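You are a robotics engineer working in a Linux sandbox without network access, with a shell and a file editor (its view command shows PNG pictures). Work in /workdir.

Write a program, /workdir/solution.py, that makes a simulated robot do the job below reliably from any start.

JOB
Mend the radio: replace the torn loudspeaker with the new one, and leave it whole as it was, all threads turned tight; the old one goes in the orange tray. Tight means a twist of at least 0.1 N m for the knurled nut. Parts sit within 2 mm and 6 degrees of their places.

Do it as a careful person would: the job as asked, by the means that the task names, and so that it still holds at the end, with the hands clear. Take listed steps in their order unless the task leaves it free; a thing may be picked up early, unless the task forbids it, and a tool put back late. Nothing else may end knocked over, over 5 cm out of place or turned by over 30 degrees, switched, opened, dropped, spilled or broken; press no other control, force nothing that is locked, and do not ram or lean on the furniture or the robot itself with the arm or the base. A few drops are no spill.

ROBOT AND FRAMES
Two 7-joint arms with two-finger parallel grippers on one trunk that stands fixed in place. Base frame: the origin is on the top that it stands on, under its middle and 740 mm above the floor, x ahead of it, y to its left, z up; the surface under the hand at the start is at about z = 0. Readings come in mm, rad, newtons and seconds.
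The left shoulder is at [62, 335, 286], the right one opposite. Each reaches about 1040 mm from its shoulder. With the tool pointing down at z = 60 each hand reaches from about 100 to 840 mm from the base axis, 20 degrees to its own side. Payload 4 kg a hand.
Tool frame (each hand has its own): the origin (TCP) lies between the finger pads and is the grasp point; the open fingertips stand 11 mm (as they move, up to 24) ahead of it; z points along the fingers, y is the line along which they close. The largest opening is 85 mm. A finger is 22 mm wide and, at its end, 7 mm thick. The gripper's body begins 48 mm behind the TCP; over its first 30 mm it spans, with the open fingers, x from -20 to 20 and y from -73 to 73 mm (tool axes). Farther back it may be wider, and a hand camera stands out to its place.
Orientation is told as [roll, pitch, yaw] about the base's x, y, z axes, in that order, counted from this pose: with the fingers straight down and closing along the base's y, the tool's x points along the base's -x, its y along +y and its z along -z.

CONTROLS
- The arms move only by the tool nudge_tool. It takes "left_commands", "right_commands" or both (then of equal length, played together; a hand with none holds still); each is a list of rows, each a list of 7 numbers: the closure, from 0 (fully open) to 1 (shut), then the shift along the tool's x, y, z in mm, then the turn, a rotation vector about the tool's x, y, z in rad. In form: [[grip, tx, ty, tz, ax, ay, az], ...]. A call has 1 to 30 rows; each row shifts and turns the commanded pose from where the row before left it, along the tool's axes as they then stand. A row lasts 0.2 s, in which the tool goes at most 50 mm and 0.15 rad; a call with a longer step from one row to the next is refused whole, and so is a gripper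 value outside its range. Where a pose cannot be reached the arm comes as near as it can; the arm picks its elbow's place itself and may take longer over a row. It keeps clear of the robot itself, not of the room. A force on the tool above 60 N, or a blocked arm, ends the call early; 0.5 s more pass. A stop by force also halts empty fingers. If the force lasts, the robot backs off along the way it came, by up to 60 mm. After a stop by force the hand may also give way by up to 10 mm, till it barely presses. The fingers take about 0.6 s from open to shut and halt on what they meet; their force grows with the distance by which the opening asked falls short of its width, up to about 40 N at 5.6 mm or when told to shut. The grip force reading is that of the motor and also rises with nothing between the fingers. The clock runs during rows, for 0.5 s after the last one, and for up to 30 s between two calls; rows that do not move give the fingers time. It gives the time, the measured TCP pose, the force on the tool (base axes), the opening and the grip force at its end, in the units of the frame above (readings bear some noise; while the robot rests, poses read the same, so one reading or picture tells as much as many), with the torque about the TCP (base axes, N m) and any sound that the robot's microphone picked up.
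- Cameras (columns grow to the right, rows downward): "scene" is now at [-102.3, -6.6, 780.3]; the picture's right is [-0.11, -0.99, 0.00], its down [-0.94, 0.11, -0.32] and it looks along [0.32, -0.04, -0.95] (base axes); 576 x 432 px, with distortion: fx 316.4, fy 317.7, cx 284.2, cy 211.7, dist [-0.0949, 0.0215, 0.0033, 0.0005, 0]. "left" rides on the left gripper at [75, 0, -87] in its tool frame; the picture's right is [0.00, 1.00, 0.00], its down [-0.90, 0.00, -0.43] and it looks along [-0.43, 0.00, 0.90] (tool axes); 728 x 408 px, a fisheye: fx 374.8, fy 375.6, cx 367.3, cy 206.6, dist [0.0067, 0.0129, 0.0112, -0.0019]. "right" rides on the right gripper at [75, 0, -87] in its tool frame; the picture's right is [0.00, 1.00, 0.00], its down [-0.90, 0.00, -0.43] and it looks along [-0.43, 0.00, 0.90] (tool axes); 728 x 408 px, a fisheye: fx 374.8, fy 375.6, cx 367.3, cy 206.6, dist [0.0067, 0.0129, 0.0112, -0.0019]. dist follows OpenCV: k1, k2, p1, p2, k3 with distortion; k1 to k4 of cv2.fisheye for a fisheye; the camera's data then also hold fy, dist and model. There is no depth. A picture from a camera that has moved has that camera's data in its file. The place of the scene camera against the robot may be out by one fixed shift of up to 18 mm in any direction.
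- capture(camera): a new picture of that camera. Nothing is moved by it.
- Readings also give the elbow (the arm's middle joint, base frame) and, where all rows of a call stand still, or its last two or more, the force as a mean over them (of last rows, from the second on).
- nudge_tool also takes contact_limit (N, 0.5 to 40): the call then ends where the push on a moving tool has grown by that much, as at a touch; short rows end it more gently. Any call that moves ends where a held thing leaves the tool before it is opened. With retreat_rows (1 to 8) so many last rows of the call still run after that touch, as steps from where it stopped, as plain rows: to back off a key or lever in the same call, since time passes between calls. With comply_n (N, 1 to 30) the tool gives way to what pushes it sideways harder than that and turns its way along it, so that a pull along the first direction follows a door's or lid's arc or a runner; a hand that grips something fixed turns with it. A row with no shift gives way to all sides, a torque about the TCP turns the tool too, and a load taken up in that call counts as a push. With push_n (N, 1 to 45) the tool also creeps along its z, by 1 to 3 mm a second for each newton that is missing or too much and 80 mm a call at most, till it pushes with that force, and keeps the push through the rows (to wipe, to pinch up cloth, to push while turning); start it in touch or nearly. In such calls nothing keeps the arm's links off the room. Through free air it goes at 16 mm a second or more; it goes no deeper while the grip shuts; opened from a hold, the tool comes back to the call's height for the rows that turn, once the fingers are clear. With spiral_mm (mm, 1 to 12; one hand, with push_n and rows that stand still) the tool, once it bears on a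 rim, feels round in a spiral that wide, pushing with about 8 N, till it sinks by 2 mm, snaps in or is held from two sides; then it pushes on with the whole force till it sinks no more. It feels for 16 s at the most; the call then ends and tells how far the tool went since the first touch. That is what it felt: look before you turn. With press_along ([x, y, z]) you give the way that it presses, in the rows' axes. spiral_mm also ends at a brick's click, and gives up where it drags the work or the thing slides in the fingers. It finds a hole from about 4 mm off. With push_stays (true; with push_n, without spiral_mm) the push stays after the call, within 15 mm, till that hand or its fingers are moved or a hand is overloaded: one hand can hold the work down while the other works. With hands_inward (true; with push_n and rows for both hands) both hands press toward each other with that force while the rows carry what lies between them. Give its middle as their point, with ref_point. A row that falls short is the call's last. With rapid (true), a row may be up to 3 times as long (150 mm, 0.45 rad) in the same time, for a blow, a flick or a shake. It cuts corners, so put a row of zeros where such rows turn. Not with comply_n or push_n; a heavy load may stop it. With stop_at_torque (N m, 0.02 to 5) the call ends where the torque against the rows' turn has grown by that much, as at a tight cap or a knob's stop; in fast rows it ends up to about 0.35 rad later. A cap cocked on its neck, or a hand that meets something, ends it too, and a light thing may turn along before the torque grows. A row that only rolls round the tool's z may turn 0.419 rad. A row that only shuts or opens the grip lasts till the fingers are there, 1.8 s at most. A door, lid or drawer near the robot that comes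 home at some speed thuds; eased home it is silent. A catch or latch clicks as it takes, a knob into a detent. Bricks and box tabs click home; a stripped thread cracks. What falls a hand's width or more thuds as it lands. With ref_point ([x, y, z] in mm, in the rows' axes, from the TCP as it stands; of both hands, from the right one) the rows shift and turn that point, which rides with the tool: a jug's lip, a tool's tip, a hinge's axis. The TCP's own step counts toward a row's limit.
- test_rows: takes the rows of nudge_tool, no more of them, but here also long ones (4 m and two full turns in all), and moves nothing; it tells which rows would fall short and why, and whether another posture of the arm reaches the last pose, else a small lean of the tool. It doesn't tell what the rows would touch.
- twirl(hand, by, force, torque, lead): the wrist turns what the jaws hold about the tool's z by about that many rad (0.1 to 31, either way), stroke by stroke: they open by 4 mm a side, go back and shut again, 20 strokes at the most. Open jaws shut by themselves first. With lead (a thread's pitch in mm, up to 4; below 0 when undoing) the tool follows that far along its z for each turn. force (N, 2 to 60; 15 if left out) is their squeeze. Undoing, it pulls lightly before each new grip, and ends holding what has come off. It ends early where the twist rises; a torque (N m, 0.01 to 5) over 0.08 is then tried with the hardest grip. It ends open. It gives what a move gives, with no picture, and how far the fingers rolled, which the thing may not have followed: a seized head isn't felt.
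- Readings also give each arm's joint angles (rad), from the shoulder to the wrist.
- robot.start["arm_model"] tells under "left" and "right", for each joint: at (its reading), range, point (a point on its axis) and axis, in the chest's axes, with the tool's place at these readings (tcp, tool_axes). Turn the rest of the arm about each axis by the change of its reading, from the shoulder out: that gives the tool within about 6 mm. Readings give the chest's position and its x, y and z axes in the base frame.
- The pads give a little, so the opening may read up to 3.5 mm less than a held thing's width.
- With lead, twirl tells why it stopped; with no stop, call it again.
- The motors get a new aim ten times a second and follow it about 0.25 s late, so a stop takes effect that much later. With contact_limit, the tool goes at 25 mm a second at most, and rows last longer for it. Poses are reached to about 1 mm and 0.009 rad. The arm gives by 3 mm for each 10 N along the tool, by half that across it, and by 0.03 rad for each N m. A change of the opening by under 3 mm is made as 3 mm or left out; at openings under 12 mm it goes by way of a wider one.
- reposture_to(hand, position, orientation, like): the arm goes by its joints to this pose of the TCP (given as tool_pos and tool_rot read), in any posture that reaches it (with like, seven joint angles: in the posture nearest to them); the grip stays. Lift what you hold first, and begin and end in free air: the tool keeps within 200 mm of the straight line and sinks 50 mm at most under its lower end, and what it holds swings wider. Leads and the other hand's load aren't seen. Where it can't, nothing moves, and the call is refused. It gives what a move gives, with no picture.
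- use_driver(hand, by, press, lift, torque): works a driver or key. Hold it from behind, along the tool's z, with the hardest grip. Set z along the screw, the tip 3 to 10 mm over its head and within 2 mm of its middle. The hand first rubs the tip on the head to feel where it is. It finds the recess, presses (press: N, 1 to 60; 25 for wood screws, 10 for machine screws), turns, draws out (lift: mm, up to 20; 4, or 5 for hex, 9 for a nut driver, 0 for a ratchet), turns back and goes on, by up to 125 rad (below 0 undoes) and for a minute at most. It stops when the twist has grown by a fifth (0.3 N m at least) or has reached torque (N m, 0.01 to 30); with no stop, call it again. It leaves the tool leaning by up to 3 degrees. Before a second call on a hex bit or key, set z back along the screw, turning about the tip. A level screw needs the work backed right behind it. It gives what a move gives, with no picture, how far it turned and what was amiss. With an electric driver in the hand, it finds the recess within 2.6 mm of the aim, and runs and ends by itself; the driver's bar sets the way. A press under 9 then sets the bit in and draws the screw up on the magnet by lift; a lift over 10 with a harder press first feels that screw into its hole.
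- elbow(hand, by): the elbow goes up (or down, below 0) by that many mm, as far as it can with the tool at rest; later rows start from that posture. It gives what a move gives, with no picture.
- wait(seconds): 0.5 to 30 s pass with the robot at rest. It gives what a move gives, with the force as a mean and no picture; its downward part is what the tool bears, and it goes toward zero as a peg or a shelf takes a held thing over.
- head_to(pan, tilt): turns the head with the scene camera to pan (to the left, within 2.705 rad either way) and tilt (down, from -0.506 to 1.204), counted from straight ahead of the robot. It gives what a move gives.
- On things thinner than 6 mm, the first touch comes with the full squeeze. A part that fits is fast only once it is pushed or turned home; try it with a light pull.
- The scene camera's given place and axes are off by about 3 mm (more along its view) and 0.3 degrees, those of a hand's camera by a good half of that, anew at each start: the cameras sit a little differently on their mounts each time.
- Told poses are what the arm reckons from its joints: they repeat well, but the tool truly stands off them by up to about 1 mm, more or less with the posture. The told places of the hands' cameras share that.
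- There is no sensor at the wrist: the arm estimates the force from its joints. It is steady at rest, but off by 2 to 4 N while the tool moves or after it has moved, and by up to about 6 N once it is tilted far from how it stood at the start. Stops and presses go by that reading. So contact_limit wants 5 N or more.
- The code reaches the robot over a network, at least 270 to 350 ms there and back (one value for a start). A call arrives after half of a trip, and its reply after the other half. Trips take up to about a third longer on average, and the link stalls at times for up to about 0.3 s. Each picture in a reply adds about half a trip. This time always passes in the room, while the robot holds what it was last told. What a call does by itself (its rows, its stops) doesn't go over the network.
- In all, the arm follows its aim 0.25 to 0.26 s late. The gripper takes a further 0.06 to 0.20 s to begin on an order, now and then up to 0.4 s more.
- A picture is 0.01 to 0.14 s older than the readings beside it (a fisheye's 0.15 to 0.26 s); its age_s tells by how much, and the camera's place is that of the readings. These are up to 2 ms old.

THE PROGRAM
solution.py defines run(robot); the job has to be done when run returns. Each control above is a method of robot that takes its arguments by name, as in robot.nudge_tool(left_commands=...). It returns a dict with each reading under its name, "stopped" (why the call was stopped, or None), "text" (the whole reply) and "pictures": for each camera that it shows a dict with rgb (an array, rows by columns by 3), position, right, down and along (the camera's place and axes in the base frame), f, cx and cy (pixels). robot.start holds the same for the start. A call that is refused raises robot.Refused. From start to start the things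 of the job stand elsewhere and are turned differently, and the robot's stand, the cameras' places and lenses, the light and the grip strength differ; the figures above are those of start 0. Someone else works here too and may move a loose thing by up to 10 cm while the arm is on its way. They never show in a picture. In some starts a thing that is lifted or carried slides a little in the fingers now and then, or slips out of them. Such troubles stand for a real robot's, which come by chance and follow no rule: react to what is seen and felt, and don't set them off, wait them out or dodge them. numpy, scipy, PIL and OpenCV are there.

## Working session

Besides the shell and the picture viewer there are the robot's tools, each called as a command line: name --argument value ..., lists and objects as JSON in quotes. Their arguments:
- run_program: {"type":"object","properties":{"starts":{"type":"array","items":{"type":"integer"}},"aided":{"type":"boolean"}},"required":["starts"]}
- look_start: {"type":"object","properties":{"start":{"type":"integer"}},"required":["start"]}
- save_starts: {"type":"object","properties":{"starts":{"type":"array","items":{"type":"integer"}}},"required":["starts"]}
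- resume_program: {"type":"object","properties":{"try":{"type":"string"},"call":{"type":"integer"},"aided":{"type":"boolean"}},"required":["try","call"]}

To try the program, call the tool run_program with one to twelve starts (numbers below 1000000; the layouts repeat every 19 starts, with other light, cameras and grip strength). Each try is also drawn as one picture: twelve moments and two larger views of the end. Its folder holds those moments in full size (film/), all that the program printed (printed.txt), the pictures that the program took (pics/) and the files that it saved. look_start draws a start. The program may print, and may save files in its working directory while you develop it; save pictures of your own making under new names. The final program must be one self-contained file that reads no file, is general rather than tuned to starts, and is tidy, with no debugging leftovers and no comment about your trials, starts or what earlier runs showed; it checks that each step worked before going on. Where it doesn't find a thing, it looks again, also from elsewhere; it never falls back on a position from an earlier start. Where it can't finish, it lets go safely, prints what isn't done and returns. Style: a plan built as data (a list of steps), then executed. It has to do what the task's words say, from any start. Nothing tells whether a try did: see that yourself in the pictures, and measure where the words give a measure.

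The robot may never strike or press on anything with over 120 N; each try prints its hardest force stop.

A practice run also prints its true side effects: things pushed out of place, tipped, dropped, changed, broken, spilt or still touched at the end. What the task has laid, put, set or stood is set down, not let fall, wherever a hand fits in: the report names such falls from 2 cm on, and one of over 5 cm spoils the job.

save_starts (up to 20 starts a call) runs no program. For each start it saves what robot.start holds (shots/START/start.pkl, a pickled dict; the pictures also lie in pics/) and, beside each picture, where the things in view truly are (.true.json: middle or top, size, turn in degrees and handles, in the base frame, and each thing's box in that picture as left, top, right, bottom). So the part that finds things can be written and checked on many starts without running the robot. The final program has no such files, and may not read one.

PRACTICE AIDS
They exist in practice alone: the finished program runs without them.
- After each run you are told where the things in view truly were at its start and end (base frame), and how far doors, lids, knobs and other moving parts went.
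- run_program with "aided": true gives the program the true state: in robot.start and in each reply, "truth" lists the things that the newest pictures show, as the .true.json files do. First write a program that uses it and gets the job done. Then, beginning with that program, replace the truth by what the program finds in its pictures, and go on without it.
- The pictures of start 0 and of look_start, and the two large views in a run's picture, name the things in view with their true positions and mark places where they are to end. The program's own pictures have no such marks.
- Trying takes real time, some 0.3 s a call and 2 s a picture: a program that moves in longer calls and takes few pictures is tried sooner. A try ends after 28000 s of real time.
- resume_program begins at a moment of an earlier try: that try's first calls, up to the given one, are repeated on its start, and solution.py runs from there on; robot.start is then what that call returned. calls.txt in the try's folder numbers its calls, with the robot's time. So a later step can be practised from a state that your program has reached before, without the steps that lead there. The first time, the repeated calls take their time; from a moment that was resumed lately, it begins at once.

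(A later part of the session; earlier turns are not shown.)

```bash
cd /workdir; cat src/c_shapes.py src/d_vision.py
```

```text
# ---------------------------------------------------------------- what the things look like
# An outline is rows of [x, y, z, nx, ny, contrast, side]: points on a thing's edges with their
# outward normals. The contrast is 1 where the inside is brighter, -1 where it is darker and 0 where
# it may be either. Some edges show only on the side that is near to the camera, or far from it.

NEAR, FAR = 1, -1


def edge(a, b, normal, contrast=0, side=0, step=5.0):
    count = max(2, round(math.dist(a, b) / step))
    share = (np.arange(count)[:, None] + 0.5) / count
    points = np.array(a, float) * (1 - share) + np.array(b, float) * share
    return np.c_[points, np.tile([*normal, contrast, side], (count, 1))]


def circle(radius, z, contrast=0, side=0, x=0.0, count=32):
    angles = np.arange(count) * 2 * math.pi / count
    normals = np.c_[np.cos(angles), np.sin(angles)]
    return np.c_[normals * radius + (x, 0), np.full(count, z), normals, np.tile([contrast, side], (count, 1))]


def rectangle(length, width, z, contrast=0, side=0, x=0.0, corner=1.0, step=5.0):
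    a, b = length / 2, width / 2
    return np.vstack(
        [edge((x - a + corner, s * b, z), (x + a - corner, s * b, z), (0, s), contrast, side, step) for s in (-1, 1)]
        + [edge((x + s * a, corner - b, z), (x + s * a, b - corner, z), (s, 0), contrast, side, step / 2)
           for s in (-1, 1)])


def placed(outline, place):
    turn = turn_z(place[3])
    return np.c_[outline[:, :3] @ turn.T + place[:3], outline[:, 3:5] @ turn[:2, :2].T, outline[:, 5:]]


def ear(end):
    return np.vstack([edge((end * 28, s * 6, 4), (end * 37.5, s * 6, 4), (0, s), step=1.6) for s in (-1, 1)]
                     + [edge((end * 39, -4.5, 4), (end * 39, 4.5, 4), (end, 0), step=1.2),
                        circle(2.1, 4, -1, x=end * 33, count=12)])


@dataclass(frozen=True, eq=False)
class Thing:
    name: str
    length: float
    width: float          # what the fingers close on
    height: float
    corner: float         # radius of its corners, seen from above
    outline: np.ndarray
    period: float = 0.0   # the turn after which it looks the same; 0 if it is round
    keyed: bool = False   # whether it has to go back turned as it was
    end: int = 0          # the shaft that it belongs on
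    seat: float = 0.0     # height of its underside in the radio
    entry: float = 0.0    # height of its underside where it may first touch on its way in
    bite: float = 0.0     # height of the fingertips above its underside in a grip
    tint: tuple = ()      # the range of its colour's warmth against the table's, if it is told by that


SHAFTS = {-1: "volume", 1: "tuning"}
SHAFT, SHAFT_TOP = 70.0, 58.0
THREAD_TOP, THREAD_PITCH = 42.0, 1.0
PANEL_TOP, KNOB_TOP = 36.0, 64.0
TRAY_FLOOR = 4.0
LEAFLET_LEAN = 157.0

KNOBS = {end: Thing(f"{name} knob", 24, 24, 16, 12, np.vstack([circle(8.1, 16, 1), circle(11, 16, count=24)]),
                    keyed=True, end=end, seat=48, entry=SHAFT_TOP, bite=2.5) for end, name in SHAFTS.items()}
NUTS = {end: Thing(f"{name} nut", 20.6, 19.4, 8, 9.7, np.vstack([
    circle(9.3, 8), circle(4.4, 8, count=16), circle(9.5, 0, side=NEAR, count=16)]),
    end=end, seat=PANEL_TOP, entry=SHAFT_TOP, bite=1.8) for end, name in SHAFTS.items()}
PANEL = Thing("front panel", 190, 58, 14, 9, np.vstack([
    rectangle(190, 58, 14, corner=10), circle(21.2, 14, -1, count=24),
    rectangle(26.8, 46.2, 14, -1, x=40.9, step=4)]), 2 * math.pi, True, seat=22, entry=SHAFT_TOP - 10, bite=3.0)
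RING = Thing("clamp ring with the grille", 78, 50.4, 12, 22, np.vstack([
    ear(-1), ear(1), circle(20.3, 12, count=16), circle(24.6, 4, count=16)]),
    math.pi, True, seat=27, entry=36, bite=-1.1)
OLD_SPEAKER, NEW_SPEAKER = (Thing(f"{age} loudspeaker", 46, 46, 23, 23, np.vstack([
    circle(19.3, 23, -1, count=48), circle(23, 23, count=24)]), seat=4, entry=16, bite=18.5) for age in ("torn", "new"))
RADIO = Thing("radio", 190, 58, 39, 9, np.vstack([
    rectangle(190, 58, 22, corner=10), rectangle(190, 58, 0, side=NEAR, corner=10, step=8),
    rectangle(186, 54, 22, -1, corner=10, step=8),
    *[circle(8.6, 33, x=end * SHAFT, count=16) for end in SHAFTS]]), 2 * math.pi, True, bite=9.0)
TRAY = Thing("orange tray", 110, 90, 26, 8, np.vstack([
    rectangle(110, 90, 26, side=FAR, corner=8), rectangle(110, 90, 0, side=NEAR, corner=8)]),
    math.pi, tint=(0.45, 9.0))
LEAFLET = Thing("leaflet", 420, 195, 265, 0, np.vstack([
    edge((-205, 0, 0), (205, 0, 0), (0, -1), step=12),
    edge((-205, LEAFLET_LEAN, 265), (205, LEAFLET_LEAN, 265), (0, 1), step=24),
    *[edge((s * 210, LEAFLET_LEAN * k - 5, 265 * k), (s * 210, LEAFLET_LEAN * k + 5, 265 * k), (s, 0))
      for s in (-1, 1) for k in np.linspace(0.05, 0.95, 8)]]), 2 * math.pi, tint=(0.045, 0.4))


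# ---------------------------------------------------------------- seeing

@dataclass
class Sighting:
    place: np.ndarray
    score: float = 0.0    # share of the edges in view that the picture bears out
    seen: float = 0.0     # share of the edges that are in view


def weakest_share(normals, part, whole):
    """The share that some edges have of others, in the direction that they fix the least."""
    part, whole = (normals.T * weights @ normals for weights in (part, whole))
    return float(np.linalg.eigvals(np.linalg.solve(whole + 0.01 * np.eye(2), part)).real.min())


class View:
    """A picture with its camera, and the part of it that is not hidden."""

    def __init__(self, picture, shift):
        self.picture = picture
        self.rgb = picture["rgb"].astype(np.float32)
        self.origin = np.array(picture["position"], float) + shift
        self.axes = np.array([picture["right"], picture["down"], picture["along"]], float).T
        self.clear = np.zeros(self.rgb.shape[:2], np.uint8)
        self.clear[3:-3, 3:-3] = 1

    def project(self, points):
        p, k = self.picture, self.picture["dist"]
        x, y, z = np.moveaxis((points - self.origin) @ self.axes, -1, 0)
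        if p["model"] == "fisheye":
            r = np.hypot(x, y) + 1e-9
            t = np.minimum(np.arctan2(r, z), 1.6)
            s = t * (1 + k[0] * t ** 2 + k[1] * t ** 4 + k[2] * t ** 6 + k[3] * t ** 8) / r
            u, v = x * s, y * s
        else:
            z = np.maximum(z, np.hypot(x, y) / 1.8 + 1e-9)
            a, b = x / z, y / z
            r2 = a * a + b * b
            s = 1 + k[0] * r2 + k[1] * r2 ** 2 + k[4] * r2 ** 3
            u = a * s + 2 * k[2] * a * b + k[3] * (r2 + 2 * a * a)
            v = b * s + k[2] * (r2 + 2 * b * b) + 2 * k[3] * a * b
        return np.stack([p["cx"] + p["f"] * u, p["cy"] + p["fy"] * v], -1).astype(np.float32)

    def sample(self, image, points, how=cv2.INTER_LINEAR):
        """The image's values at a table of points."""
        return cv2.remap(image, self.project(points), None, how)

    def grain(self, point):
        """The size of a pixel at that point, in mm."""
        return np.linalg.norm(point - self.origin) / self.picture["f"]

    def hiding(self, spheres=(), hulls=()):
        """A copy of the view that is blind behind these spheres and convex bodies."""
        view = copy.copy(self)
        view.clear = self.clear.copy()
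        shapes = [np.concatenate([np.linspace(a, b, 6) for a, b in itertools.combinations(h, 2)]) for h in hulls]
        for *centre, radius in spheres:
            ray = centre - self.origin
            distance = np.linalg.norm(ray)
            if distance > radius + 12 and ray @ self.axes[:, 2] > 0:
                u = np.cross(ray, self.axes[:, 0] + self.axes[:, 1] / 3)
                u /= np.linalg.norm(u)
                rim = RIM @ [u, np.cross(ray / distance, u)]
                shapes.append(centre + rim * radius / math.sqrt(1 - (radius / distance) ** 2))
        for points in shapes:
            ahead = points[(points - self.origin) @ self.axes[:, 2] > 0]
            if len(ahead) > 2:
                cv2.fillConvexPoly(view.clear, cv2.convexHull(self.project(ahead).round().astype(np.int32)), 0)
        return view

    def tinted(self, low, high):
        """A copy of the view in which what is well lit and by so much warmer than the table is white."""
        red, green, blue = np.moveaxis(np.log(cv2.GaussianBlur(self.rgb, (0, 0), 0.8) + 8), -1, 0)
        grid = np.stack(np.meshgrid(np.arange(-50, 230, 5.0), np.arange(-280, 280, 5.0), [0.0]), -1)[:, :, 0]
        clear = self.sample(self.clear, grid, cv2.INTER_NEAREST) > 0
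        light, warmth = (image - np.median(self.sample(image, grid)[clear]) for image in (green, red - blue))
        soft = 0.03 + abs(low) / 2
        match = np.clip(np.minimum(warmth - low, high - warmth) / soft + 0.5, 0, 1) * np.clip(4 * light + 4, 0, 1)
        match = cv2.morphologyEx(match, cv2.MORPH_OPEN, np.ones((3, 3), np.uint8))
        match = cv2.morphologyEx(match, cv2.MORPH_CLOSE, cv2.getStructuringElement(cv2.MORPH_ELLIPSE, (7, 7)))
        view = copy.copy(self)
        view.rgb = np.dstack([60 + 180 * match] * 3).astype(np.float32)
        return view

    def visible(self, outline):
        """Which of the edges face the camera, and which of these are in view."""
        toward = np.sum((self.origin - outline[:, :3])[:, :2] * outline[:, 3:5], 1)
        facing = outline[:, 6] * (toward - 15) >= 0
        return facing, facing & (self.sample(self.clear, outline[None, :, :3], cv2.INTER_NEAREST)[0] > 0)

    def edge_fields(self, image, centre, z, cell, half):
        """How edges lie in the picture as seen from above at height z: two signed and two unsigned fields."""
        steps = np.arange(-half, half + 1) * cell
        grid = np.stack([*np.meshgrid(centre[0] + steps, centre[1] + steps, indexing="ij"),
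                         np.full((len(steps),) * 2, z)], -1)
        flat = self.sample(image, grid)
        clear = cv2.erode(self.sample(self.clear, grid, cv2.INTER_NEAREST), np.ones((3, 3), np.uint8))
        gx, gy = (cv2.Sobel(flat, -1, *order, scale=1 / 8) * clear[..., None] for order in ((0, 1), (1, 0)))
        xx, yy, xy = (gx * gx).mean(2), (gy * gy).mean(2), (gx * gy).mean(2)
        power = xx + yy + 0.035 ** 2
        size = np.sqrt(power)
        return [gx.mean(2) / size, gy.mean(2) / size, (xx - yy) / power, 2 * xy / power, clear.astype(np.float32)]

    def search(self, outline, place, reach, yaws):
        """The few places within reach of that one where the outline matches best."""
        radius = np.hypot(outline[:, 0], outline[:, 1]).max()
        grain = self.grain(place[:3])
        cell = max(1.2 * grain, radius / 90, reach / 130)
        span = math.ceil(reach / cell)
        half = span + math.ceil(radius / cell) + 1
        image = np.log(cv2.GaussianBlur(self.rgb, (0, 0), 0.6 * cell / grain) + 14)
        fields = {z: self.edge_fields(image, place, place[2] + z, cell, half) for z in np.unique(outline[:, 2])}
        best = np.full((2 * span + 1,) * 2, -1.0, np.float32)
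        best_yaw = np.zeros(best.shape)
        for yaw in yaws:
            facing = self.visible(placed(outline, (*place[:3], yaw)))[0]
            total, seen = np.zeros_like(best), np.zeros_like(best)
            for x, y, z, nx, ny, contrast, _ in placed(outline[facing], (0, 0, 0, yaw)).tolist():
                i, j = half - span + round(x / cell), half - span + round(y / cell)
                gx, gy, along, across, clear = (f[i:i + len(best), j:j + len(best)] for f in fields[z])
                if contrast:
                    total -= contrast * nx * gx + contrast * ny * gy
                else:
                    total += (nx * nx - ny * ny) * along + 2 * nx * ny * across
                seen += clear
            total /= np.maximum(seen, 0.6 * facing.sum(), dtype=np.float32)
            best_yaw[total > best] = yaw
            best = np.maximum(best, total)
        places = []
        while len(places) < 5 and best.max() > 0.1:
            i, j = np.unravel_index(best.argmax(), best.shape)
            places.append(np.array([place[0] + (i - span) * cell, place[1] + (j - span) * cell,
                                    place[2], best_yaw[i, j]]))
            cv2.circle(best, (int(j), int(i)), max(3, round(min(radius, reach) / 4 / cell)), -1.0, -1)
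        return places

    def edge_offsets(self, rows, grain, window):
        """For each edge, how far along its normal the picture shows it, and how clearly (0 to 1)."""
        step = grain / 2
        t = np.arange(-round(window / step) - 4, round(window / step) + 5) * step
        normal = np.c_[rows[:, 3:5], np.zeros(len(rows))]
        line = rows[:, None, :3] + normal[:, None] * t[None, :, None]
        aside = np.cross(normal, (0, 0, grain))[:, None]
        left, middle, right = (gaussian_filter1d(self.sample(self.rgb, line + s * aside, cv2.INTER_CUBIC), 1.1, 1)
                               for s in (-1, 0, 1))
        profile = (left + middle + right) / 3
        slope = 2 * np.gradient(profile, axis=1)
        strength = np.where(rows[:, 5:6] == 0, np.sqrt((slope ** 2).mean(2)), -rows[:, 5:6] * slope.mean(2))
        before, here, after = strength[:, 3:-5], strength[:, 4:-4], strength[:, 5:-3]
        peaks = np.where((here >= before) & (here > after), np.maximum(here, 0), 0)
        pick = np.arange(len(rows)), (np.sqrt(peaks) * np.exp(-(t[4:-4] / window) ** 2)).argmax(1)
        bend = np.minimum(before[pick] - 2 * here[pick] + after[pick], -1e-6)
        offset = t[4:-4][pick[1]] + step * np.clip((before[pick] - after[pick]) / (2 * bend), -0.5, 0.5)
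        sideways = np.sqrt((((right - left) / 2) ** 2).mean(2))[:, 4:-4][pick]
        noise = 1.5 + 0.02 * profile.mean(2)[:, 4:-4][pick]
        return offset, peaks[pick] ** 2 / (peaks[pick] ** 2 + 2 * sideways ** 2 + noise ** 2)

    def fit(self, outline, place, turns=True, rises=False):
        """Pull the outline onto the picture's edges."""
        place = np.array(place, float)
        grain = self.grain(place[:3] + (0, 0, np.median(outline[:, 2])))
        stiffness = np.diag([0.02, 0.02, 0.02 if rises else 1e12, 0.02 if turns else 1e12])
        for pixels in (5, 4, 3, 2.5, 2.5):
            whole = placed(outline, place)
            facing, seen = self.visible(whole)
            if seen.sum() < 8:
                return Sighting(place)
            rows = whole[seen]
            offset, clarity = self.edge_offsets(rows, grain, pixels * grain)
            lever, ray, normals = rows[:, :2] - place[:2], rows[:, :3] - self.origin, rows[:, 3:5]
            effect = np.c_[normals, np.sum(ray[:, :2] * normals, 1) / -ray[:, 2],
                           lever[:, 0] * normals[:, 1] - lever[:, 1] * normals[:, 0]]
            change = np.zeros(4)
            for scale in (pixels / 2, pixels / 4, 0.6, 0.6):
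                weight = clarity / (1 + ((offset - effect @ change) / (scale * grain)) ** 2)
                change = np.linalg.solve(effect.T * weight @ effect + stiffness, effect.T * weight @ offset)
            place += change * (1, 1, rises, turns)
        support = clarity * np.exp(-((offset - effect @ change) / (0.25 + grain)) ** 2)
        return Sighting(place, weakest_share(normals, support, 1.0), weakest_share(whole[:, 3:5], seen, facing))

    def best_match(self, thing, outline, place, reach, twist):
        """The most convincing fit of the outline within that reach and twist of the place."""
        view, pattern = self, outline
        if thing.tint:
            view, pattern = self.tinted(*thing.tint), outline * (1, 1, 1, 1, 1, 0, 1) + (0, 0, 0, 0, 0, 1, 0)
        twist = min(twist, thing.period / 2)
        steps = math.ceil(twist * thing.length / 2 / max(2.5 * self.grain(place[:3]), reach / 40))
        yaws = place[3] + np.linspace(-twist, twist, 2 * steps + 1)
        fits = [self.fit(outline, guess, thing.period > 0) for guess in view.search(pattern, place, reach, yaws)]
        for fit in fits if thing.tint else ():
            points = placed(outline, fit.place)[None, :, :3]
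            points = 0.8 * points + 0.2 * points.mean(1)
            inside = self.sample(view.rgb, points)[self.sample(self.clear, points, cv2.INTER_NEAREST) > 0]
            fit.score *= np.sum(inside > 110) / max(inside.size, 1)
        return max(fits, key=lambda fit: fit.score * min(1.0, fit.seen / 0.5), default=Sighting(place))


RIM = np.array([heading(a) for a in np.arange(14) * 2 * math.pi / 14])
```

```bash
cd /workdir; cat src/e_world.py src/g_rig.py
```

```text
# ---------------------------------------------------------------- where the things are

GAPE = 12.0   # by how much the fingers open wider than what they take or leave


def solids_of(thing, place):
    solids = [box(place, place[3], thing.length, thing.width, place[2], place[2] + thing.height, thing.corner)]
    if thing is RADIO:
        solids += [drum(place[:2] + heading(place[3]) * end * SHAFT, 12, 0, KNOB_TOP) for end in SHAFTS]
    return solids


def spheres_of(thing):
    """Spheres round the thing's sides, in its own frame."""
    radius = min(thing.height / 2, 20.0)
    a, b = thing.length / 2 - radius, thing.width / 2 - radius
    ring = [(a, b, radius), (-a, b, radius), (-a, -b, radius), (a, -b, radius)]
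    centres = np.vstack([rod(ring[i - 1], ring[i], 1.6 * radius)[1:, :3] for i in range(4)])
    knobs = [(end * SHAFT, 0, KNOB_TOP - 6, 6) for end in SHAFTS if thing is RADIO]
    return np.vstack([np.c_[centres, np.full(len(centres), radius)], *knobs])


def in_frame_of(place, points):
    return (np.asarray(points)[..., :3] - place[:3]) @ turn_z(place[3])


def gap_to_leaflet(spheres, place):
    """The leaflet is a wedge: its place is the middle of its foot, and it leans back toward its own y."""
    along, back, up = np.moveaxis(in_frame_of(place, spheres), -1, 0)
    ahead = (up * LEAFLET_LEAN - back * LEAFLET.height) / math.hypot(LEAFLET_LEAN, LEAFLET.height)
    across = np.max([ahead, -back, back - LEAFLET.width, up - LEAFLET.height], 0)
    beside = np.abs(along) - LEAFLET.length / 2
    gap = np.hypot(np.maximum(across, 0), np.maximum(beside, 0)) + np.minimum(np.maximum(across, beside), 0)
    return (gap - spheres[..., 3]).min(1)


def apart(thing, a, b):
    """How far the thing's farthest point is from one of two places to the other."""
    return math.dist(a[:2], b[:2]) + (abs(wrap(a[3] - b[3])) * thing.length / 2 if thing.period else 0)


@dataclass(frozen=True)
class World:
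    """What is known of the things."""
    places: dict         # of those that stand loose, and spots booked for those that are fitted
    fitted: frozenset    # the parts that sit in the radio
    span: tuple = ()     # from which x to which the table reaches

    def seat(self, part):
        radio = self.places[RADIO]
        return np.array([*(radio[:2] + heading(radio[3]) * part.end * SHAFT), part.seat, radio[3]])

    def place(self, thing):
        return self.seat(thing) if thing in self.fitted else self.places[thing]

    def lifting(self, thing):
        places = {other: place for other, place in self.places.items() if other is not thing}
        return replace(self, places=places, fitted=self.fitted - {thing})

    def setting(self, thing, place):
        return replace(self, places={**self.places, thing: np.array(place, float)}, fitted=self.fitted - {thing})

    def booking(self, part, place):
        return replace(self, places={**self.places, part: place})

    def unbooked(self):
        return replace(self, places={thing: place for thing, place in self.places.items() if thing not in self.fitted})

    def fitting(self, part):
        return replace(self.lifting(part), fitted=self.fitted | {part})

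    def bearer(self, place):
        """The radio or the tray, if the place is in or on it."""
        for thing in (RADIO, TRAY):
            if thing in self.places and place[2] > 1:
                along, across, _ = np.abs(in_frame_of(self.places[thing], place))
                if along < thing.length / 2 and across < thing.width / 2:
                    return thing
        return None

    def solids(self, without=()):
        if LEAFLET not in self.places:
            return [box((0, 0), 0, 2000, 2000, 0, LEAFLET.height + 20)]
        return [solid for thing, place in self.places.items() if thing not in (LEAFLET, *without)
                for solid in solids_of(thing, place)]

    def hulls(self, without=()):
        """Corners of the loose things, which may hide others."""
        hulls = [corners(solid) for thing, place in self.unbooked().places.items()
                 if thing not in (LEAFLET, *without) for solid in solids_of(thing, place)]
        if LEAFLET in self.places and LEAFLET not in without:
            hulls.append(placed(LEAFLET.outline, self.places[LEAFLET])[:, :3][::4])
        return hulls

    def outline(self, thing):
        """The edges that the thing shows; those of the radio depend on what sits in it."""
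        if thing is not RADIO:
            return thing.outline
        if PANEL in self.fitted:
            layers, outlines = [[PANEL]] + [[KNOBS[end], NUTS[end]] for end in SHAFTS], []
        else:
            layers, outlines = [[RING, NEW_SPEAKER, OLD_SPEAKER]], [RADIO.outline]
        for layer in layers:
            outlines += [placed(part.outline, (part.end * SHAFT, 0, part.seat, 0))
                         for part in layer if part in self.fitted][:1]
        return np.vstack(outlines)


@dataclass(frozen=True, eq=False)
class Hold:
    """How a thing sits in a hand that is tilted about the line along which its fingers close."""
    thing: Thing
    offset: np.ndarray   # of the thing's place from the TCP, in axes that turn with the tool's yaw
    turn: float = 0.0    # the tool's yaw less the thing's
    tilt: float = 0.0

    @staticmethod
    def meant(thing, tilt=0.0, shift=0.0, turn=0.0):
        """The hold with that tilt, and with the thing's middle that far along the pads."""
        depth = tip_depth(thing.width)
        offset = np.array([shift - depth * math.sin(tilt), 0, -thing.bite - depth * math.cos(tilt)])
        return Hold(thing, offset, turn, tilt)

    def seen(self, place, pose):
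        """The hold as it is when the thing stands at that place with the tool at that pose."""
        return replace(self, offset=in_frame_of(pose, place), turn=pose[3] - place[3])

    def place(self, pose):
        return np.array([*(pose[:3] + turn_z(pose[3]) @ self.offset), pose[3] - self.turn])

    def pose(self, place, yaw):
        x, y, z = place[:3] - turn_z(yaw) @ self.offset
        return pose_of((x, y), z, yaw, self.tilt * heading(yaw))

    def spheres(self):
        """The thing's spheres in the tool's frame."""
        spheres = spheres_of(self.thing)
        centres = spheres[:, :3] @ turn_z(-self.turn if self.thing.period else 0).T + self.offset
        return np.c_[centres @ axes_of(pose_of((0, 0), 0, 0, (self.tilt, 0))), spheres[:, 3]]

    def empty(self):
        return hand_spheres(self.thing.width + GAPE)

    def body(self):
        return np.vstack([self.empty(), self.spheres()])


def holds_for(thing):
    """The ways to hold the thing, the plainest first."""
    tilts = (0.0, 0.15, -0.15, 0.3, -0.3, 0.45, -0.45) if thing in (RADIO, OLD_SPEAKER, NEW_SPEAKER) else (0.0,)
    shifts = (0, 20, -20, 40, -40, 60, -60, 75, -75) if thing is RADIO else (0,)
    styles = sorted(itertools.product(tilts, shifts), key=lambda style: 100 * abs(style[0]) + abs(style[1]))
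    return [Hold.meant(thing, *style) for style in styles]


# ---------------------------------------------------------------- the robot

class Slipped(Trouble):
    """A thing has left the hand that held it."""

    def __init__(self, thing, place):
        super().__init__(f"the {thing.name} slipped out of the fingers")
        self.thing, self.place = thing, place


def closure(opening):
    return float(np.clip(1 - opening / 85.0, 0, 1))


class Rig:
    """The robot with its latest readings, what its hands hold, and how its cameras are off their places."""

    def __init__(self, robot):
        self.robot, self.reading = robot, robot.start
        chest = np.array(robot.start["chest position"], float)
        self.arms = {hand: Arm(hand, robot.start["arm_model"][hand], chest) for hand in HANDS}
        self.openings = {hand: self.width(hand) for hand in HANDS}
        self.holds = dict.fromkeys(HANDS)
        self.shifts = {camera: np.zeros(3) for camera in (*HANDS, "scene")}

    def width(self, hand):
        return self.reading[f"{hand}_grip_width"]

    def lift_force(self, hand):
        return self.reading[f"{hand}_wrist_force"][2]

    def joints(self, hand):
        return np.array(self.reading[f"{hand}_joint angles"], float)

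    def heard(self, sound):
        return any(line.startswith("heard") and sound in line for line in self.reading["text"].splitlines())

    def pose(self, hand):
        axes = Rotation.from_euler("xyz", self.reading[f"{hand}_tool_rot"]).as_matrix() @ DOWN
        pose = pose_from(self.reading[f"{hand}_tool_pos"], axes)
        about = self.arms[hand].middle_yaw(pose) - SIDE[hand] * self.joints(hand)[6]
        pose[3] = about + wrap(pose[3] - about)
        return pose

    def stance(self, hand):
        hold = self.holds[hand]
        body = (np.vstack([hand_spheres(self.width(hand)), hold.spheres()]) if hold
                else hand_spheres(self.openings[hand]))
        return Stance(self.arms[hand], self.pose(hand), self.joints(hand), body)

    def send(self, hand, rows, **options):
        """Play the rows; tells whether they were stopped."""
        for i in range(0, len(rows), 30):
            self.reading = self.robot.nudge_tool(**{f"{hand}_commands": rows[i:i + 30]}, **options)
            hold = self.holds[hand]
            if hold and self.width(hand) < hold.thing.width - 5:
                self.holds[hand] = None
                raise Slipped(hold.thing, hold.place(self.pose(hand)))
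            if self.reading["stopped"]:
                return True
        return False

    def play(self, hand, poses, **options):
        poses = np.vstack([self.pose(hand), poses])
        axes, grip = axes_of(poses), closure(self.openings[hand])
        shifts = np.einsum("nji,nj->ni", axes[:-1], np.diff(poses[:, :3], axis=0))
        turns = Rotation.from_matrix(axes[:-1].transpose(0, 2, 1) @ axes[1:]).as_rotvec()
        return self.send(hand, [[grip, *row] for row in np.c_[shifts, turns].tolist()], **options)

    def move(self, hand, corners, leeway=4.0):
        """Go along straight legs through free air, halting at each corner."""
        legs = along(self.pose(hand), corners, 25 if self.holds[hand] else 40, 0.14)
        stopped = self.play(hand, np.vstack([part for leg in legs for part in (leg, leg[-1:])][:-1]))
        miss = self.pose(hand) - corners[-1]
        if stopped or np.linalg.norm(miss[:3]) > leeway or np.linalg.norm(miss[3:]) > 0.06:
            raise Trouble(f"the {hand} hand did not get where it was sent")

    def rise(self, hand, z):
        self.move(hand, [at_height(self.pose(hand), z)], leeway=15.0)

    def descend(self, hand, goal, slow=9.0, limit=6.0):
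        """Line up over the goal and go down to it, the last stretch slowly; tells whether it touched."""
        for _ in range(3):
            start = self.pose(hand)
            above, near = at_height(goal, start[2]), at_height(goal, min(goal[2] + slow, start[2]))
            fast = along(start, [above, near], 4.5, 0.05)
            if not self.play(hand, np.vstack([*fast, between(near, goal, 2.0, 0.05)]), contact_limit=limit):
                return False
            if not goal[2] + 4.5 < self.pose(hand)[2] < start[2] - 0.7:
                break
        return True

    def draw_up(self, hand, z, slow):
        """Go straight up, the first stretch slowly; tells whether nothing held the hand back."""
        start, force = self.pose(hand), self.lift_force(hand)
        near = at_height(start, min(start[2] + slow, z))
        poses = np.vstack([between(start, near, 2.5, 0.05), between(near, at_height(start, z), 5.0, 0.05)])
        return not self.play(hand, poses, contact_limit=16.0) and self.lift_force(hand) > force - 9

    def push(self, hand, force, rows=4):
        self.send(hand, [[closure(self.openings[hand]), 0, 0, 0, 0, 0, 0]] * rows, push_n=force)

    def jaws(self, hand, opening):
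        self.openings[hand] = opening
        self.send(hand, [[closure(opening), 0, 0, 0, 0, 0, 0]])

    def let_go(self, hand):
        self.holds[hand] = None
        self.jaws(hand, self.width(hand) + GAPE)

    def reposture(self, hand, stance):
        self.reading = self.robot.reposture_to(hand=hand, position=stance.pose[:3].tolist(), like=stance.joints.tolist(),
                                               orientation=[0.0, 0.0, float(wrap(stance.pose[3]))])

    def turn_head(self, pan):
        self.reading = self.robot.head_to(pan=pan, tilt=1.204)

    def view(self, camera):
        """A new picture, blind where the robot is in it."""
        shift = self.shifts[camera] if camera == "scene" else axes_of(self.pose(camera)) @ self.shifts[camera]
        view = View(self.robot.capture(camera=camera)["pictures"][camera], shift)
        arms = [replace(self.stance(hand), body=hand_spheres(self.width(hand))).spheres() for hand in HANDS]
        held = [corners(solids_of(hold.thing, hold.place(self.pose(hand)))[0])
                for hand, hold in self.holds.items() if hold and hand != camera]
        return view.hiding(np.vstack([*arms, MAST[:-1]]), [corners(solid) for solid in POST + BASES] + held)
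```

```bash
cd /workdir; cat src/f_plan.py
```

```text
# ---------------------------------------------------------------- finding ways

REST_JOINTS = np.array([0.0, -0.03, 0.0, 1.53, 0.0, 1.65, 0.55])
REST_OPENING, LOOK_OPENING = 30.0, 70.0
JOINT_ROOM = np.array([0.25, 0.2, 0.25, 0.05, 0.25, 0.15, 0.25])
SPARE = 3.0          # mm that a choice keeps in hand for what a closer look may change
HAND_MARGIN, LINK_MARGIN = 6.0, 10.0
PRESS_RISE = 38.0
YAW_STEP = math.pi / 12


@dataclass(frozen=True, eq=False)
class Stance:
    """How an arm stands."""
    arm: Arm
    pose: np.ndarray
    joints: np.ndarray
    body: np.ndarray     # spheres of the hand and of what it holds, in the tool's frame

    def spheres(self, link_margin=0.0):
        links = link_spheres(self.arm.forward(self.joints)[0][None])[0]
        return np.vstack([carried(self.body, self.pose[None])[0], links + (0, 0, 0, link_margin)])


class Space:
    """What an arm has to keep clear of. Slack is the gap to each kind of obstacle less its margin."""

    def __init__(self, world, other, without=(), spare=0.0):
        self.solids, self.leaflet = world.solids(without), world.places.get(LEAFLET)
        self.other, self.spare = other.spheres(LINK_MARGIN), spare
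        self.far_wall = max([470.0] + [place[0] + 200 for place in world.places.values()])

    def slack(self, spheres):
        x, y, _, radius = np.moveaxis(spheres, -1, 0)
        walls = np.min([self.far_wall - x, x + 190, 425 - np.abs(y)], 0) - radius
        leaflet = np.full(len(x), np.inf) if self.leaflet is None else gap_to_leaflet(spheres, self.leaflet)
        return np.c_[gap_to_spheres(spheres, MAST) - 14, gap_to_spheres(spheres, self.other) - HAND_MARGIN,
                     leaflet - 12, walls.min(1)] - self.spare

    def arm_slack(self, frames):
        return self.slack(link_spheres(frames)) - (0, LINK_MARGIN, 0, 0)

    def hand_slack(self, body, poses):
        spheres = carried(body, np.asarray(poses))
        low = [gap_to_boxes(spheres, solids) - margin for solids, margin in ((self.solids, 3), (POST, 5), (BASES, 16))]
        return np.c_[self.slack(spheres), np.transpose(low) - self.spare]


def along(start, corners, step, turn):
    """Poses along the straight legs from the start through the corners, leg by leg."""
    return [between(a, b, step, turn) for a, b in zip([start, *corners], corners)]


def detours(start, goal):
    """Lists of corners that lead from the start to the goal, the quickest first."""
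    def over(pose, rise):
        return [raised(pose, rise)] if 0 < rise < 440 - pose[2] else []

    def effort(corners):
        legs = np.abs(np.diff([start, *corners], axis=0))
        return np.sum(np.maximum(np.linalg.norm(legs[:, :3], axis=1), 200 * legs[:, 3:].sum(1)) + 40)

    rises, random = (0, 25, 55, 100, 170, 260), np.random.default_rng(0)
    ways = [over(start, a) + over(goal, b) + [goal] for a in rises for b in rises]
    for _ in range(240):
        middle = (start + goal) / 2
        middle[:2] += random.normal(0, 70, 2)
        middle[2] = np.clip(min(start[2], goal[2]) + random.uniform(-90, 260), min(start[2], goal[2]), 430)
        turn = [np.r_[middle[:3], end[3:]] for end in (start, goal)]
        ways.append(over(start, random.choice(rises[:4])) + [[middle], turn, turn[:1], turn[1:]][random.integers(4)]
                    + over(goal, random.choice(rises[:4])) + [goal])
    return sorted({np.array(way).tobytes(): way for way in ways}.values(), key=effort)


def route(stance, goal, space, then=(), room=JOINT_ROOM):
    """Corners of a free way to the goal from which the arm can go on as told, and its stance there."""
    arm, start = stance.arm, stance.pose
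    ends = space.hand_slack(stance.body, [start, goal])
    if ends[1].min() < -SPARE - 1:
        return None
    hand_need = np.minimum(ends.min(0), (1, 1, 3, 0, 5, 3, 1)) - 1
    arm_need = np.minimum(space.arm_slack(arm.forward(stance.joints)[0][None])[0], 0) - 1
    room = np.minimum(room, arm.room(stance.joints) - 0.02)
    known, tries = {}, 0

    def clear(a, b):
        key = a.tobytes() + b.tobytes()
        if key not in known:
            known[key] = all(np.all(space.hand_slack(stance.body, between(a, b, step, step / 120)) >= hand_need)
                             for step in (50, 10))
        return known[key]

    for corners in detours(start, goal):
        if all(clear(a, b) for a, b in zip([start, *corners], corners)):
            legs = along(start, [*corners, *then], 40, 0.2)
            followed = arm.follow(stance.joints, np.vstack(legs), room)
            if followed and np.all(space.arm_slack(followed[1]) >= arm_need):
                arrival = sum(len(leg) for leg in legs[:len(corners)]) - 1
                return corners, replace(stance, pose=goal, joints=followed[0][arrival])
            tries += 1
            if tries > 25:
                break
    return None


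@dataclass(frozen=True, eq=False)
class Site:
    """How a hand comes down on a thing's place."""
    hand: str
    hold: Hold
    low: np.ndarray
    high: np.ndarray     # where the empty hand comes and goes
    lifted: np.ndarray   # where the loaded hand comes and goes
    cost: float


@dataclass(frozen=True, eq=False)
class Station:
    """How one hand works at a shaft, between two yaws, while the other holds the radio down."""
    hand: str
    yaws: tuple
    press: np.ndarray


def hover_rise(world, place):
    return KNOB_TOP + 7 - place[2] if world.bearer(place) is RADIO else 40.0


def tightness(slack):
    return 1.5 * max(0.0, 12.0 - slack)


class Planner:
    """Chooses hands, grips and places, with the idle arm at its rest."""

    def __init__(self, arms):
        self.arms, self.rests, self.postures = arms, {}, {}
        for hand, arm in arms.items():
            pose = pose_of((360, 335 * SIDE[hand]), 420, 2.62 * SIDE[hand])
            joints = arm.follow(REST_JOINTS, [pose] * 3, 0.0)[0][-1]
            self.rests[hand] = Stance(arm, pose, joints, hand_spheres(REST_OPENING))

    def space(self, world, hand, without=(), spare=SPARE):
        return Space(world, self.rests[OTHER[hand]], without, spare)

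    def posture(self, hand, pose, body, space):
        """The stance in which the arm would come to the pose from its rest, if it can stand so."""
        arm, rest, key = self.arms[hand], self.rests[hand], (hand, *np.round(pose / (3, 3, 3, 0.03, 0.03, 0.03)))
        if key not in self.postures:
            way = np.vstack(along(rest.pose, [at_height(pose, max(pose[2], 260)), pose], 80, 0.4))
            self.postures[key] = arm.follow(rest.joints, way, -np.inf)
        if self.postures[key]:
            joints, frames = self.postures[key]
            if np.all(arm.room(joints[-1]) > 1.3 * JOINT_ROOM) and space.arm_slack(frames[-1:]).min() > 0:
                return Stance(arm, pose, joints[-1], body)
        return None

    def sites(self, world, hand, hold, place, yaws, room=0.0, spare=SPARE):
        """The ways to hold the thing at the place with one of these yaws and that much room round it."""
        bearer = world.bearer(place)
        if not len(yaws) or (hold.tilt and bearer is RADIO):
            return []
        space = self.space(world, hand, (hold.thing, bearer), spare)
        body, rise = hold.body(), hover_rise(world, place)
        lows = np.array([hold.pose(place, yaw) for yaw in yaws])
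        lift = 4.0 if hold.thing is RADIO else rise
        slacks = np.min([space.hand_slack(body if up <= lift else hold.empty(), lows + (0, 0, up, 0, 0, 0)).min(1)
                         for up in {0, lift, rise / 2, rise}], 0)
        if room:
            load = carried(hold.spheres(), lows)
            gaps = [gap_to_boxes(load, space.solids + POST + BASES), gap_to_leaflet(load, space.leaflet),
                    (load[..., 0] - load[..., 3]).min(1) - world.span[0],
                    world.span[1] - (load[..., 0] + load[..., 3]).max(1)]
            slacks[np.min(gaps, 0) < room] = -1
        sites = []
        for low, slack in zip(lows, slacks):
            stance = slack >= 0 and self.posture(hand, low, body, space)
            if stance:
                strain = 40 * np.maximum(0, 3 * JOINT_ROOM - stance.arm.room(stance.joints)).sum()
                sites.append(Site(hand, hold, low, raised(low, rise), raised(low, lift), tightness(slack) + strain))
        return sites

    def yaws(self, world, hand, thing, place, turn=None):
        """The yaws with which the thing can be held at the place, given its turn in the hand."""
        if turn is not None and thing.keyed:
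            return self.arms[hand].yaws(place, place[3] + turn, 2 * math.pi)
        across = thing.period or (world.bearer(place) is RADIO and not thing.end)
        return self.arms[hand].yaws(place, place[3], math.pi if across else YAW_STEP)

    def spots(self, world, hand, hold, near):
        """Sites for setting the held thing aside on the table, spot by spot, the best first."""
        grid = np.array([(x, y, 8.0, hold.thing.width / 2) for x in np.arange(*world.span, 15.0)
                         for y in np.arange(-300.0, 301, 15)])[:, None]
        gaps = np.minimum(gap_to_boxes(grid, world.solids([hold.thing]) + POST + BASES),
                          gap_to_leaflet(grid, world.places[LEAFLET]))
        x, y = grid[:, 0, 0], grid[:, 0, 1]
        shoulder = self.arms[hand].shoulder
        costs = np.hypot(x - near[0], y - near[1]) + 5 * np.maximum(0, 36 - gaps)
        usable = (gaps > 18) & (np.hypot(x - shoulder[0], y - shoulder[1]) > 235)
        for i in sorted(np.flatnonzero(usable), key=lambda i: costs[i]):
            place = np.array([x[i], y[i], 0.0, 0.0])
            yaws = self.arms[hand].yaws(place, 0.0, YAW_STEP * (1 if hold.thing.period else 2))
            sites = [site for site in self.sites(world, hand, hold, place, yaws, 18.0) if site.cost < tightness(3)]
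            if sites:
                yield sites

    def drops(self, world, hand, hold, place, spare=SPARE):
        yaws = self.yaws(world, hand, hold.thing, place, hold.turn)
        return self.sites(world, hand, hold, place, yaws, spare=spare)

    def picks(self, world, hand, hold):
        place = world.place(hold.thing)
        sites = self.sites(world, hand, hold, place, self.yaws(world, hand, hold.thing, place))
        return [replace(site, hold=replace(hold, turn=site.low[3] - place[3])) for site in sites]

    def delivery(self, world, stance, sites, spare=SPARE):
        """The best of the sites to which the loaded hand can go from the stance."""
        space, room = self.space(world, stance.arm.hand, spare=spare), JOINT_ROOM * (1 if spare else 0.6)
        sites = sorted(sites, key=lambda site: site.cost + 3 * abs(site.low[3] - stance.pose[3]))
        return next((site for site in sites[:6] if route(stance, site.lifted, space, [site.low], room)), None)

    def carry(self, world, holds, targets, hands=HANDS):
        """Sites for taking a thing and for leaving it; targets(hand, hold) gives the choice of the latter."""
        for hold in holds:
            options = []
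            for hand in hands:
                drops = None
                for pick in self.picks(world, hand, hold):
                    if drops is None or hold.thing.keyed:
                        drops = targets(hand, pick.hold)
                    if drops:
                        ways = [drop.cost + 3 * abs(drop.low[3] - pick.low[3])
                                + math.dist(drop.low[:2], pick.low[:2]) / 20 for drop in drops]
                        options.append((pick.cost + min(ways), pick, drops))
            for _, pick, drops in sorted(options, key=lambda option: option[0])[:6]:
                empty = replace(self.rests[pick.hand], body=hold.empty())
                way = route(empty, pick.high, self.space(world, pick.hand), [pick.low])
                if way:
                    joints = way[1].arm.follow(way[1].joints, [pick.lifted] * 2, -np.inf)[0][-1]
                    loaded = Stance(way[1].arm, pick.lifted, joints, hold.body())
                    drop = self.delivery(world.lifting(hold.thing), loaded, drops)
                    if drop:
                        return pick, drop
        return None

    def carry_to(self, world, holds, place, hands=HANDS):
        lifted = world.lifting(holds[0].thing)
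        return self.carry(world, holds, lambda hand, hold: self.drops(lifted, hand, hold, place), hands)

    def carry_aside(self, world, holds):
        thing = holds[0].thing
        near = world.places[thing] if thing in world.places else world.seat(thing)
        return self.carry(world, holds, lambda hand, hold: next(self.spots(world, hand, hold, near), []))

    def relay(self, world, holds, place):
        """A carry to a spot on the table from which another grip takes the thing on to the place."""
        def spots(hand, hold):
            return next((sites for sites in itertools.islice(self.spots(world, hand, hold, place), 10)
                         if self.carry_to(world.setting(hold.thing, hold.place(sites[0].low)), holds, place)), [])
        return self.carry(world, holds, spots)

    def lookouts(self, world, hand, xy, z, spare=SPARE):
        """Poses over that point that the open hand can take, by rising yaw."""
        space, body = self.space(world, hand, spare=spare), hand_spheres(LOOK_OPENING)
        poses = [pose_of(xy, z, yaw) for yaw in self.arms[hand].yaws(xy, 0.0, 2 * YAW_STEP)]
        slacks = space.hand_slack(body, poses).min(1)
        return [pose for pose, slack in zip(poses, slacks) if slack >= 0 and self.posture(hand, pose, body, space)]

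    def viewpoints(self, world, xy):
        """Hands and poses for looking at that point from a safe height, each unlike those before it."""
        options = []
        for hand, dx, dy in itertools.product(HANDS, (-60, 0, 60), (-60, 0, 60)):
            for pose in self.lookouts(world, hand, xy + (dx, dy), 165.0, 15.0):
                aim, eye = pose[:2] + 35 * heading(pose[3]), [*(pose[:2] - 75 * heading(pose[3])), pose[2] + 87]
                blocked = gap_to_boxes(rod(eye, (*xy, 20), 25)[None], POST + BASES)[0] < 0
                turn = abs(pose[3] - self.rests[hand].pose[3])
                options.append((math.dist(aim, xy) + 100 * blocked + 5 * turn, hand, pose))
        chosen = []
        for _, hand, pose in sorted(options, key=lambda option: option[0]):
            if all(abs(wrap(pose[3] - other[3])) > 1.2 or math.dist(pose[:2], other[:2]) > 100 for _, other in chosen):
                chosen.append((hand, pose))
        return chosen[:5]

    def presses(self, world, hand, end):
        """Poses in which the shut fingers can hold the radio down beyond its middle, with their costs."""
        radio, body = world.places[RADIO], hand_spheres(0.0)
        away = radio[3] + (math.pi if end > 0 else 0)
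        poses, costs = [], []
        for out, aside in ((34, 0), (42, 0), (34, 13), (34, -13), (44, 13), (44, -13)):
            tip = [*(radio[:2] + out * heading(away) + aside * heading(away + math.pi / 2)), PANEL_TOP]
            for lean, swing, yaw in itertools.product((0.1, 0.22, 0.34, 0.46, 0.58), (-0.7, 0.0, 0.7),
                                                      self.arms[hand].yaws(tip, away, 2 * YAW_STEP)):
                poses.append(pose_of(tip, PANEL_TOP, yaw, lean * heading(away + swing)))
                costs.append(25 * lean + abs(aside) / 4 + 3 * abs(swing))
        poses = np.array(poses)
        poses[:, :3] -= axes_of(poses)[:, :, 2] * tip_depth(0.0)
        spheres = carried(body, poses)
        poses[:, 2] += PANEL_TOP - (spheres[..., 2] - spheres[..., 3]).min(1)
        space = self.space(world, hand, [RADIO])
        space.solids += solids_of(RADIO, radio)[1:]
        slacks = space.hand_slack(body, poses).min(1)
        return poses[slacks >= 0], [cost + tightness(slack) / 2 for cost, slack in zip(costs, slacks) if slack >= 0]

    def stations(self, world, end):
        """Stations for that shaft, the best first."""
        hold, seat, options = Hold.meant(NUTS[end]), world.seat(NUTS[end]), []
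        for hand in (hand for hand in HANDS if SIDE[hand] * (seat[1] - world.places[RADIO][1]) > -15):
            sites = self.sites(world, hand, hold, seat, self.arms[hand].yaws(seat, seat[3], YAW_STEP))
            presses, costs = self.presses(world, OTHER[hand], end) if len(sites) > 6 else ((), ())
            if not len(presses):
                continue
            holders = carried(hand_spheres(0.0), presses)
            gaps = np.array([gap_to_spheres(holders, carried(hold.body(), site.low[None])[0]) for site in sites])
            for steps in (12, 9, 6):
                for i in range(len(sites) - steps):
                    window = sites[i:i + steps + 1]
                    if window[-1].low[3] - window[0].low[3] < (steps + 0.5) * YAW_STEP:
                        own = max(site.cost for site in window) / 2 + (12 - steps)
                        slacks = gaps[i:i + steps + 1].min(0) - HAND_MARGIN - SPARE
                        options += [(own + costs[k] + tightness(slacks[k]) / 2, window, presses[k])
                                    for k in np.flatnonzero(slacks >= 0)]
        routed = 0
        for _, window, press in sorted(options, key=lambda option: option[0]):
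            hand = window[0].hand
            holder = self.posture(OTHER[hand], press, hand_spheres(0.0), self.space(world, OTHER[hand], [RADIO]))
            if not holder:
                continue
            beside = Space(world, holder, [RADIO], SPARE)
            if all(self.posture(hand, site.low, hold.body(), beside) for site in window[::3]):
                station = Station(hand, (window[0].low[3], window[-1].low[3]), press)
                if self.can_man(world, station, window[0], window[-1].low):
                    yield station
                routed += 1
                if routed > 12:
                    return

    def can_man(self, world, station, site, last):
        """Whether both hands can come to the station from their rests."""
        worker = replace(self.rests[station.hand], body=hand_spheres(36.0))
        way = route(worker, site.high, self.space(world, station.hand), [site.low, last])
        holder = replace(self.rests[OTHER[station.hand]], body=hand_spheres(0.0))
        return bool(way and route(holder, raised(station.press, PRESS_RISE), Space(world, way[1], spare=SPARE),
                                  [station.press]))

    def layout(self, world):
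        """The world with spots booked for the large parts, if all can be done with the radio where it is."""
        if not any(self.drops(world, hand, Hold.meant(PANEL, turn=turn), world.seat(PANEL))
                   for hand in HANDS for turn in (0, math.pi)):
            return None
        stations = {}
        for end in SHAFTS:
            stations[end] = next(self.stations(world, end), None)
            if not stations[end]:
                return None
        for part in (part for part in (PANEL, RING) if part in world.fitted):
            carry = self.carry_aside(world, holds_for(part))
            if not carry:
                return None
            world = world.booking(part, carry[1].hold.place(carry[1].low))
        crowded = world
        for part in (part for part in (*KNOBS.values(), *NUTS.values()) if part in world.fitted):
            sites = next(self.spots(crowded, stations[part.end].hand, Hold.meant(part), world.seat(part)), None)
            if not sites:
                return None
            crowded = crowded.booking(part, sites[0].hold.place(sites[0].low))
        return world

    def benches(self, world):
        """Free places for the radio, its own first and then those that lie best between the two arms."""
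        home = world.places[RADIO]
        yield home
        places = np.array([(x, y, 0, home[3] + wrap(yaw - home[3], math.pi)) for x in np.arange(150.0, 300, 8)
                           for y in np.arange(-96.0, 97, 12) for yaw in math.pi / 2 + np.arange(-4, 5) * 0.2])
        hold = Hold.meant(RADIO)
        spheres = carried(hold.spheres(), np.array([hold.pose(place, place[3]) for place in places]))
        gaps = np.minimum(gap_to_boxes(spheres, world.solids([RADIO])),
                          np.min([gap_to_leaflet(spheres, world.places[LEAFLET]) - 12,
                                  world.span[1] + 8 - (spheres[..., 0] + spheres[..., 3]).max(1)], 0))
        costs = (np.hypot(places[:, 0] - 215, places[:, 1]) + 60 * np.abs(wrap(places[:, 3] - math.pi / 2, math.pi))
                 + 3 * np.maximum(0, 22 - gaps))
        yield from places[[i for i in np.argsort(costs) if gaps[i] > 8][:150]]

    def bench(self, world):
        """Where to work on the radio."""
        return next((place for place in self.benches(world) if self.layout(world.setting(RADIO, place))
                     and (place is world.places[RADIO] or self.carry_to(world, holds_for(RADIO), place))), None)
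```

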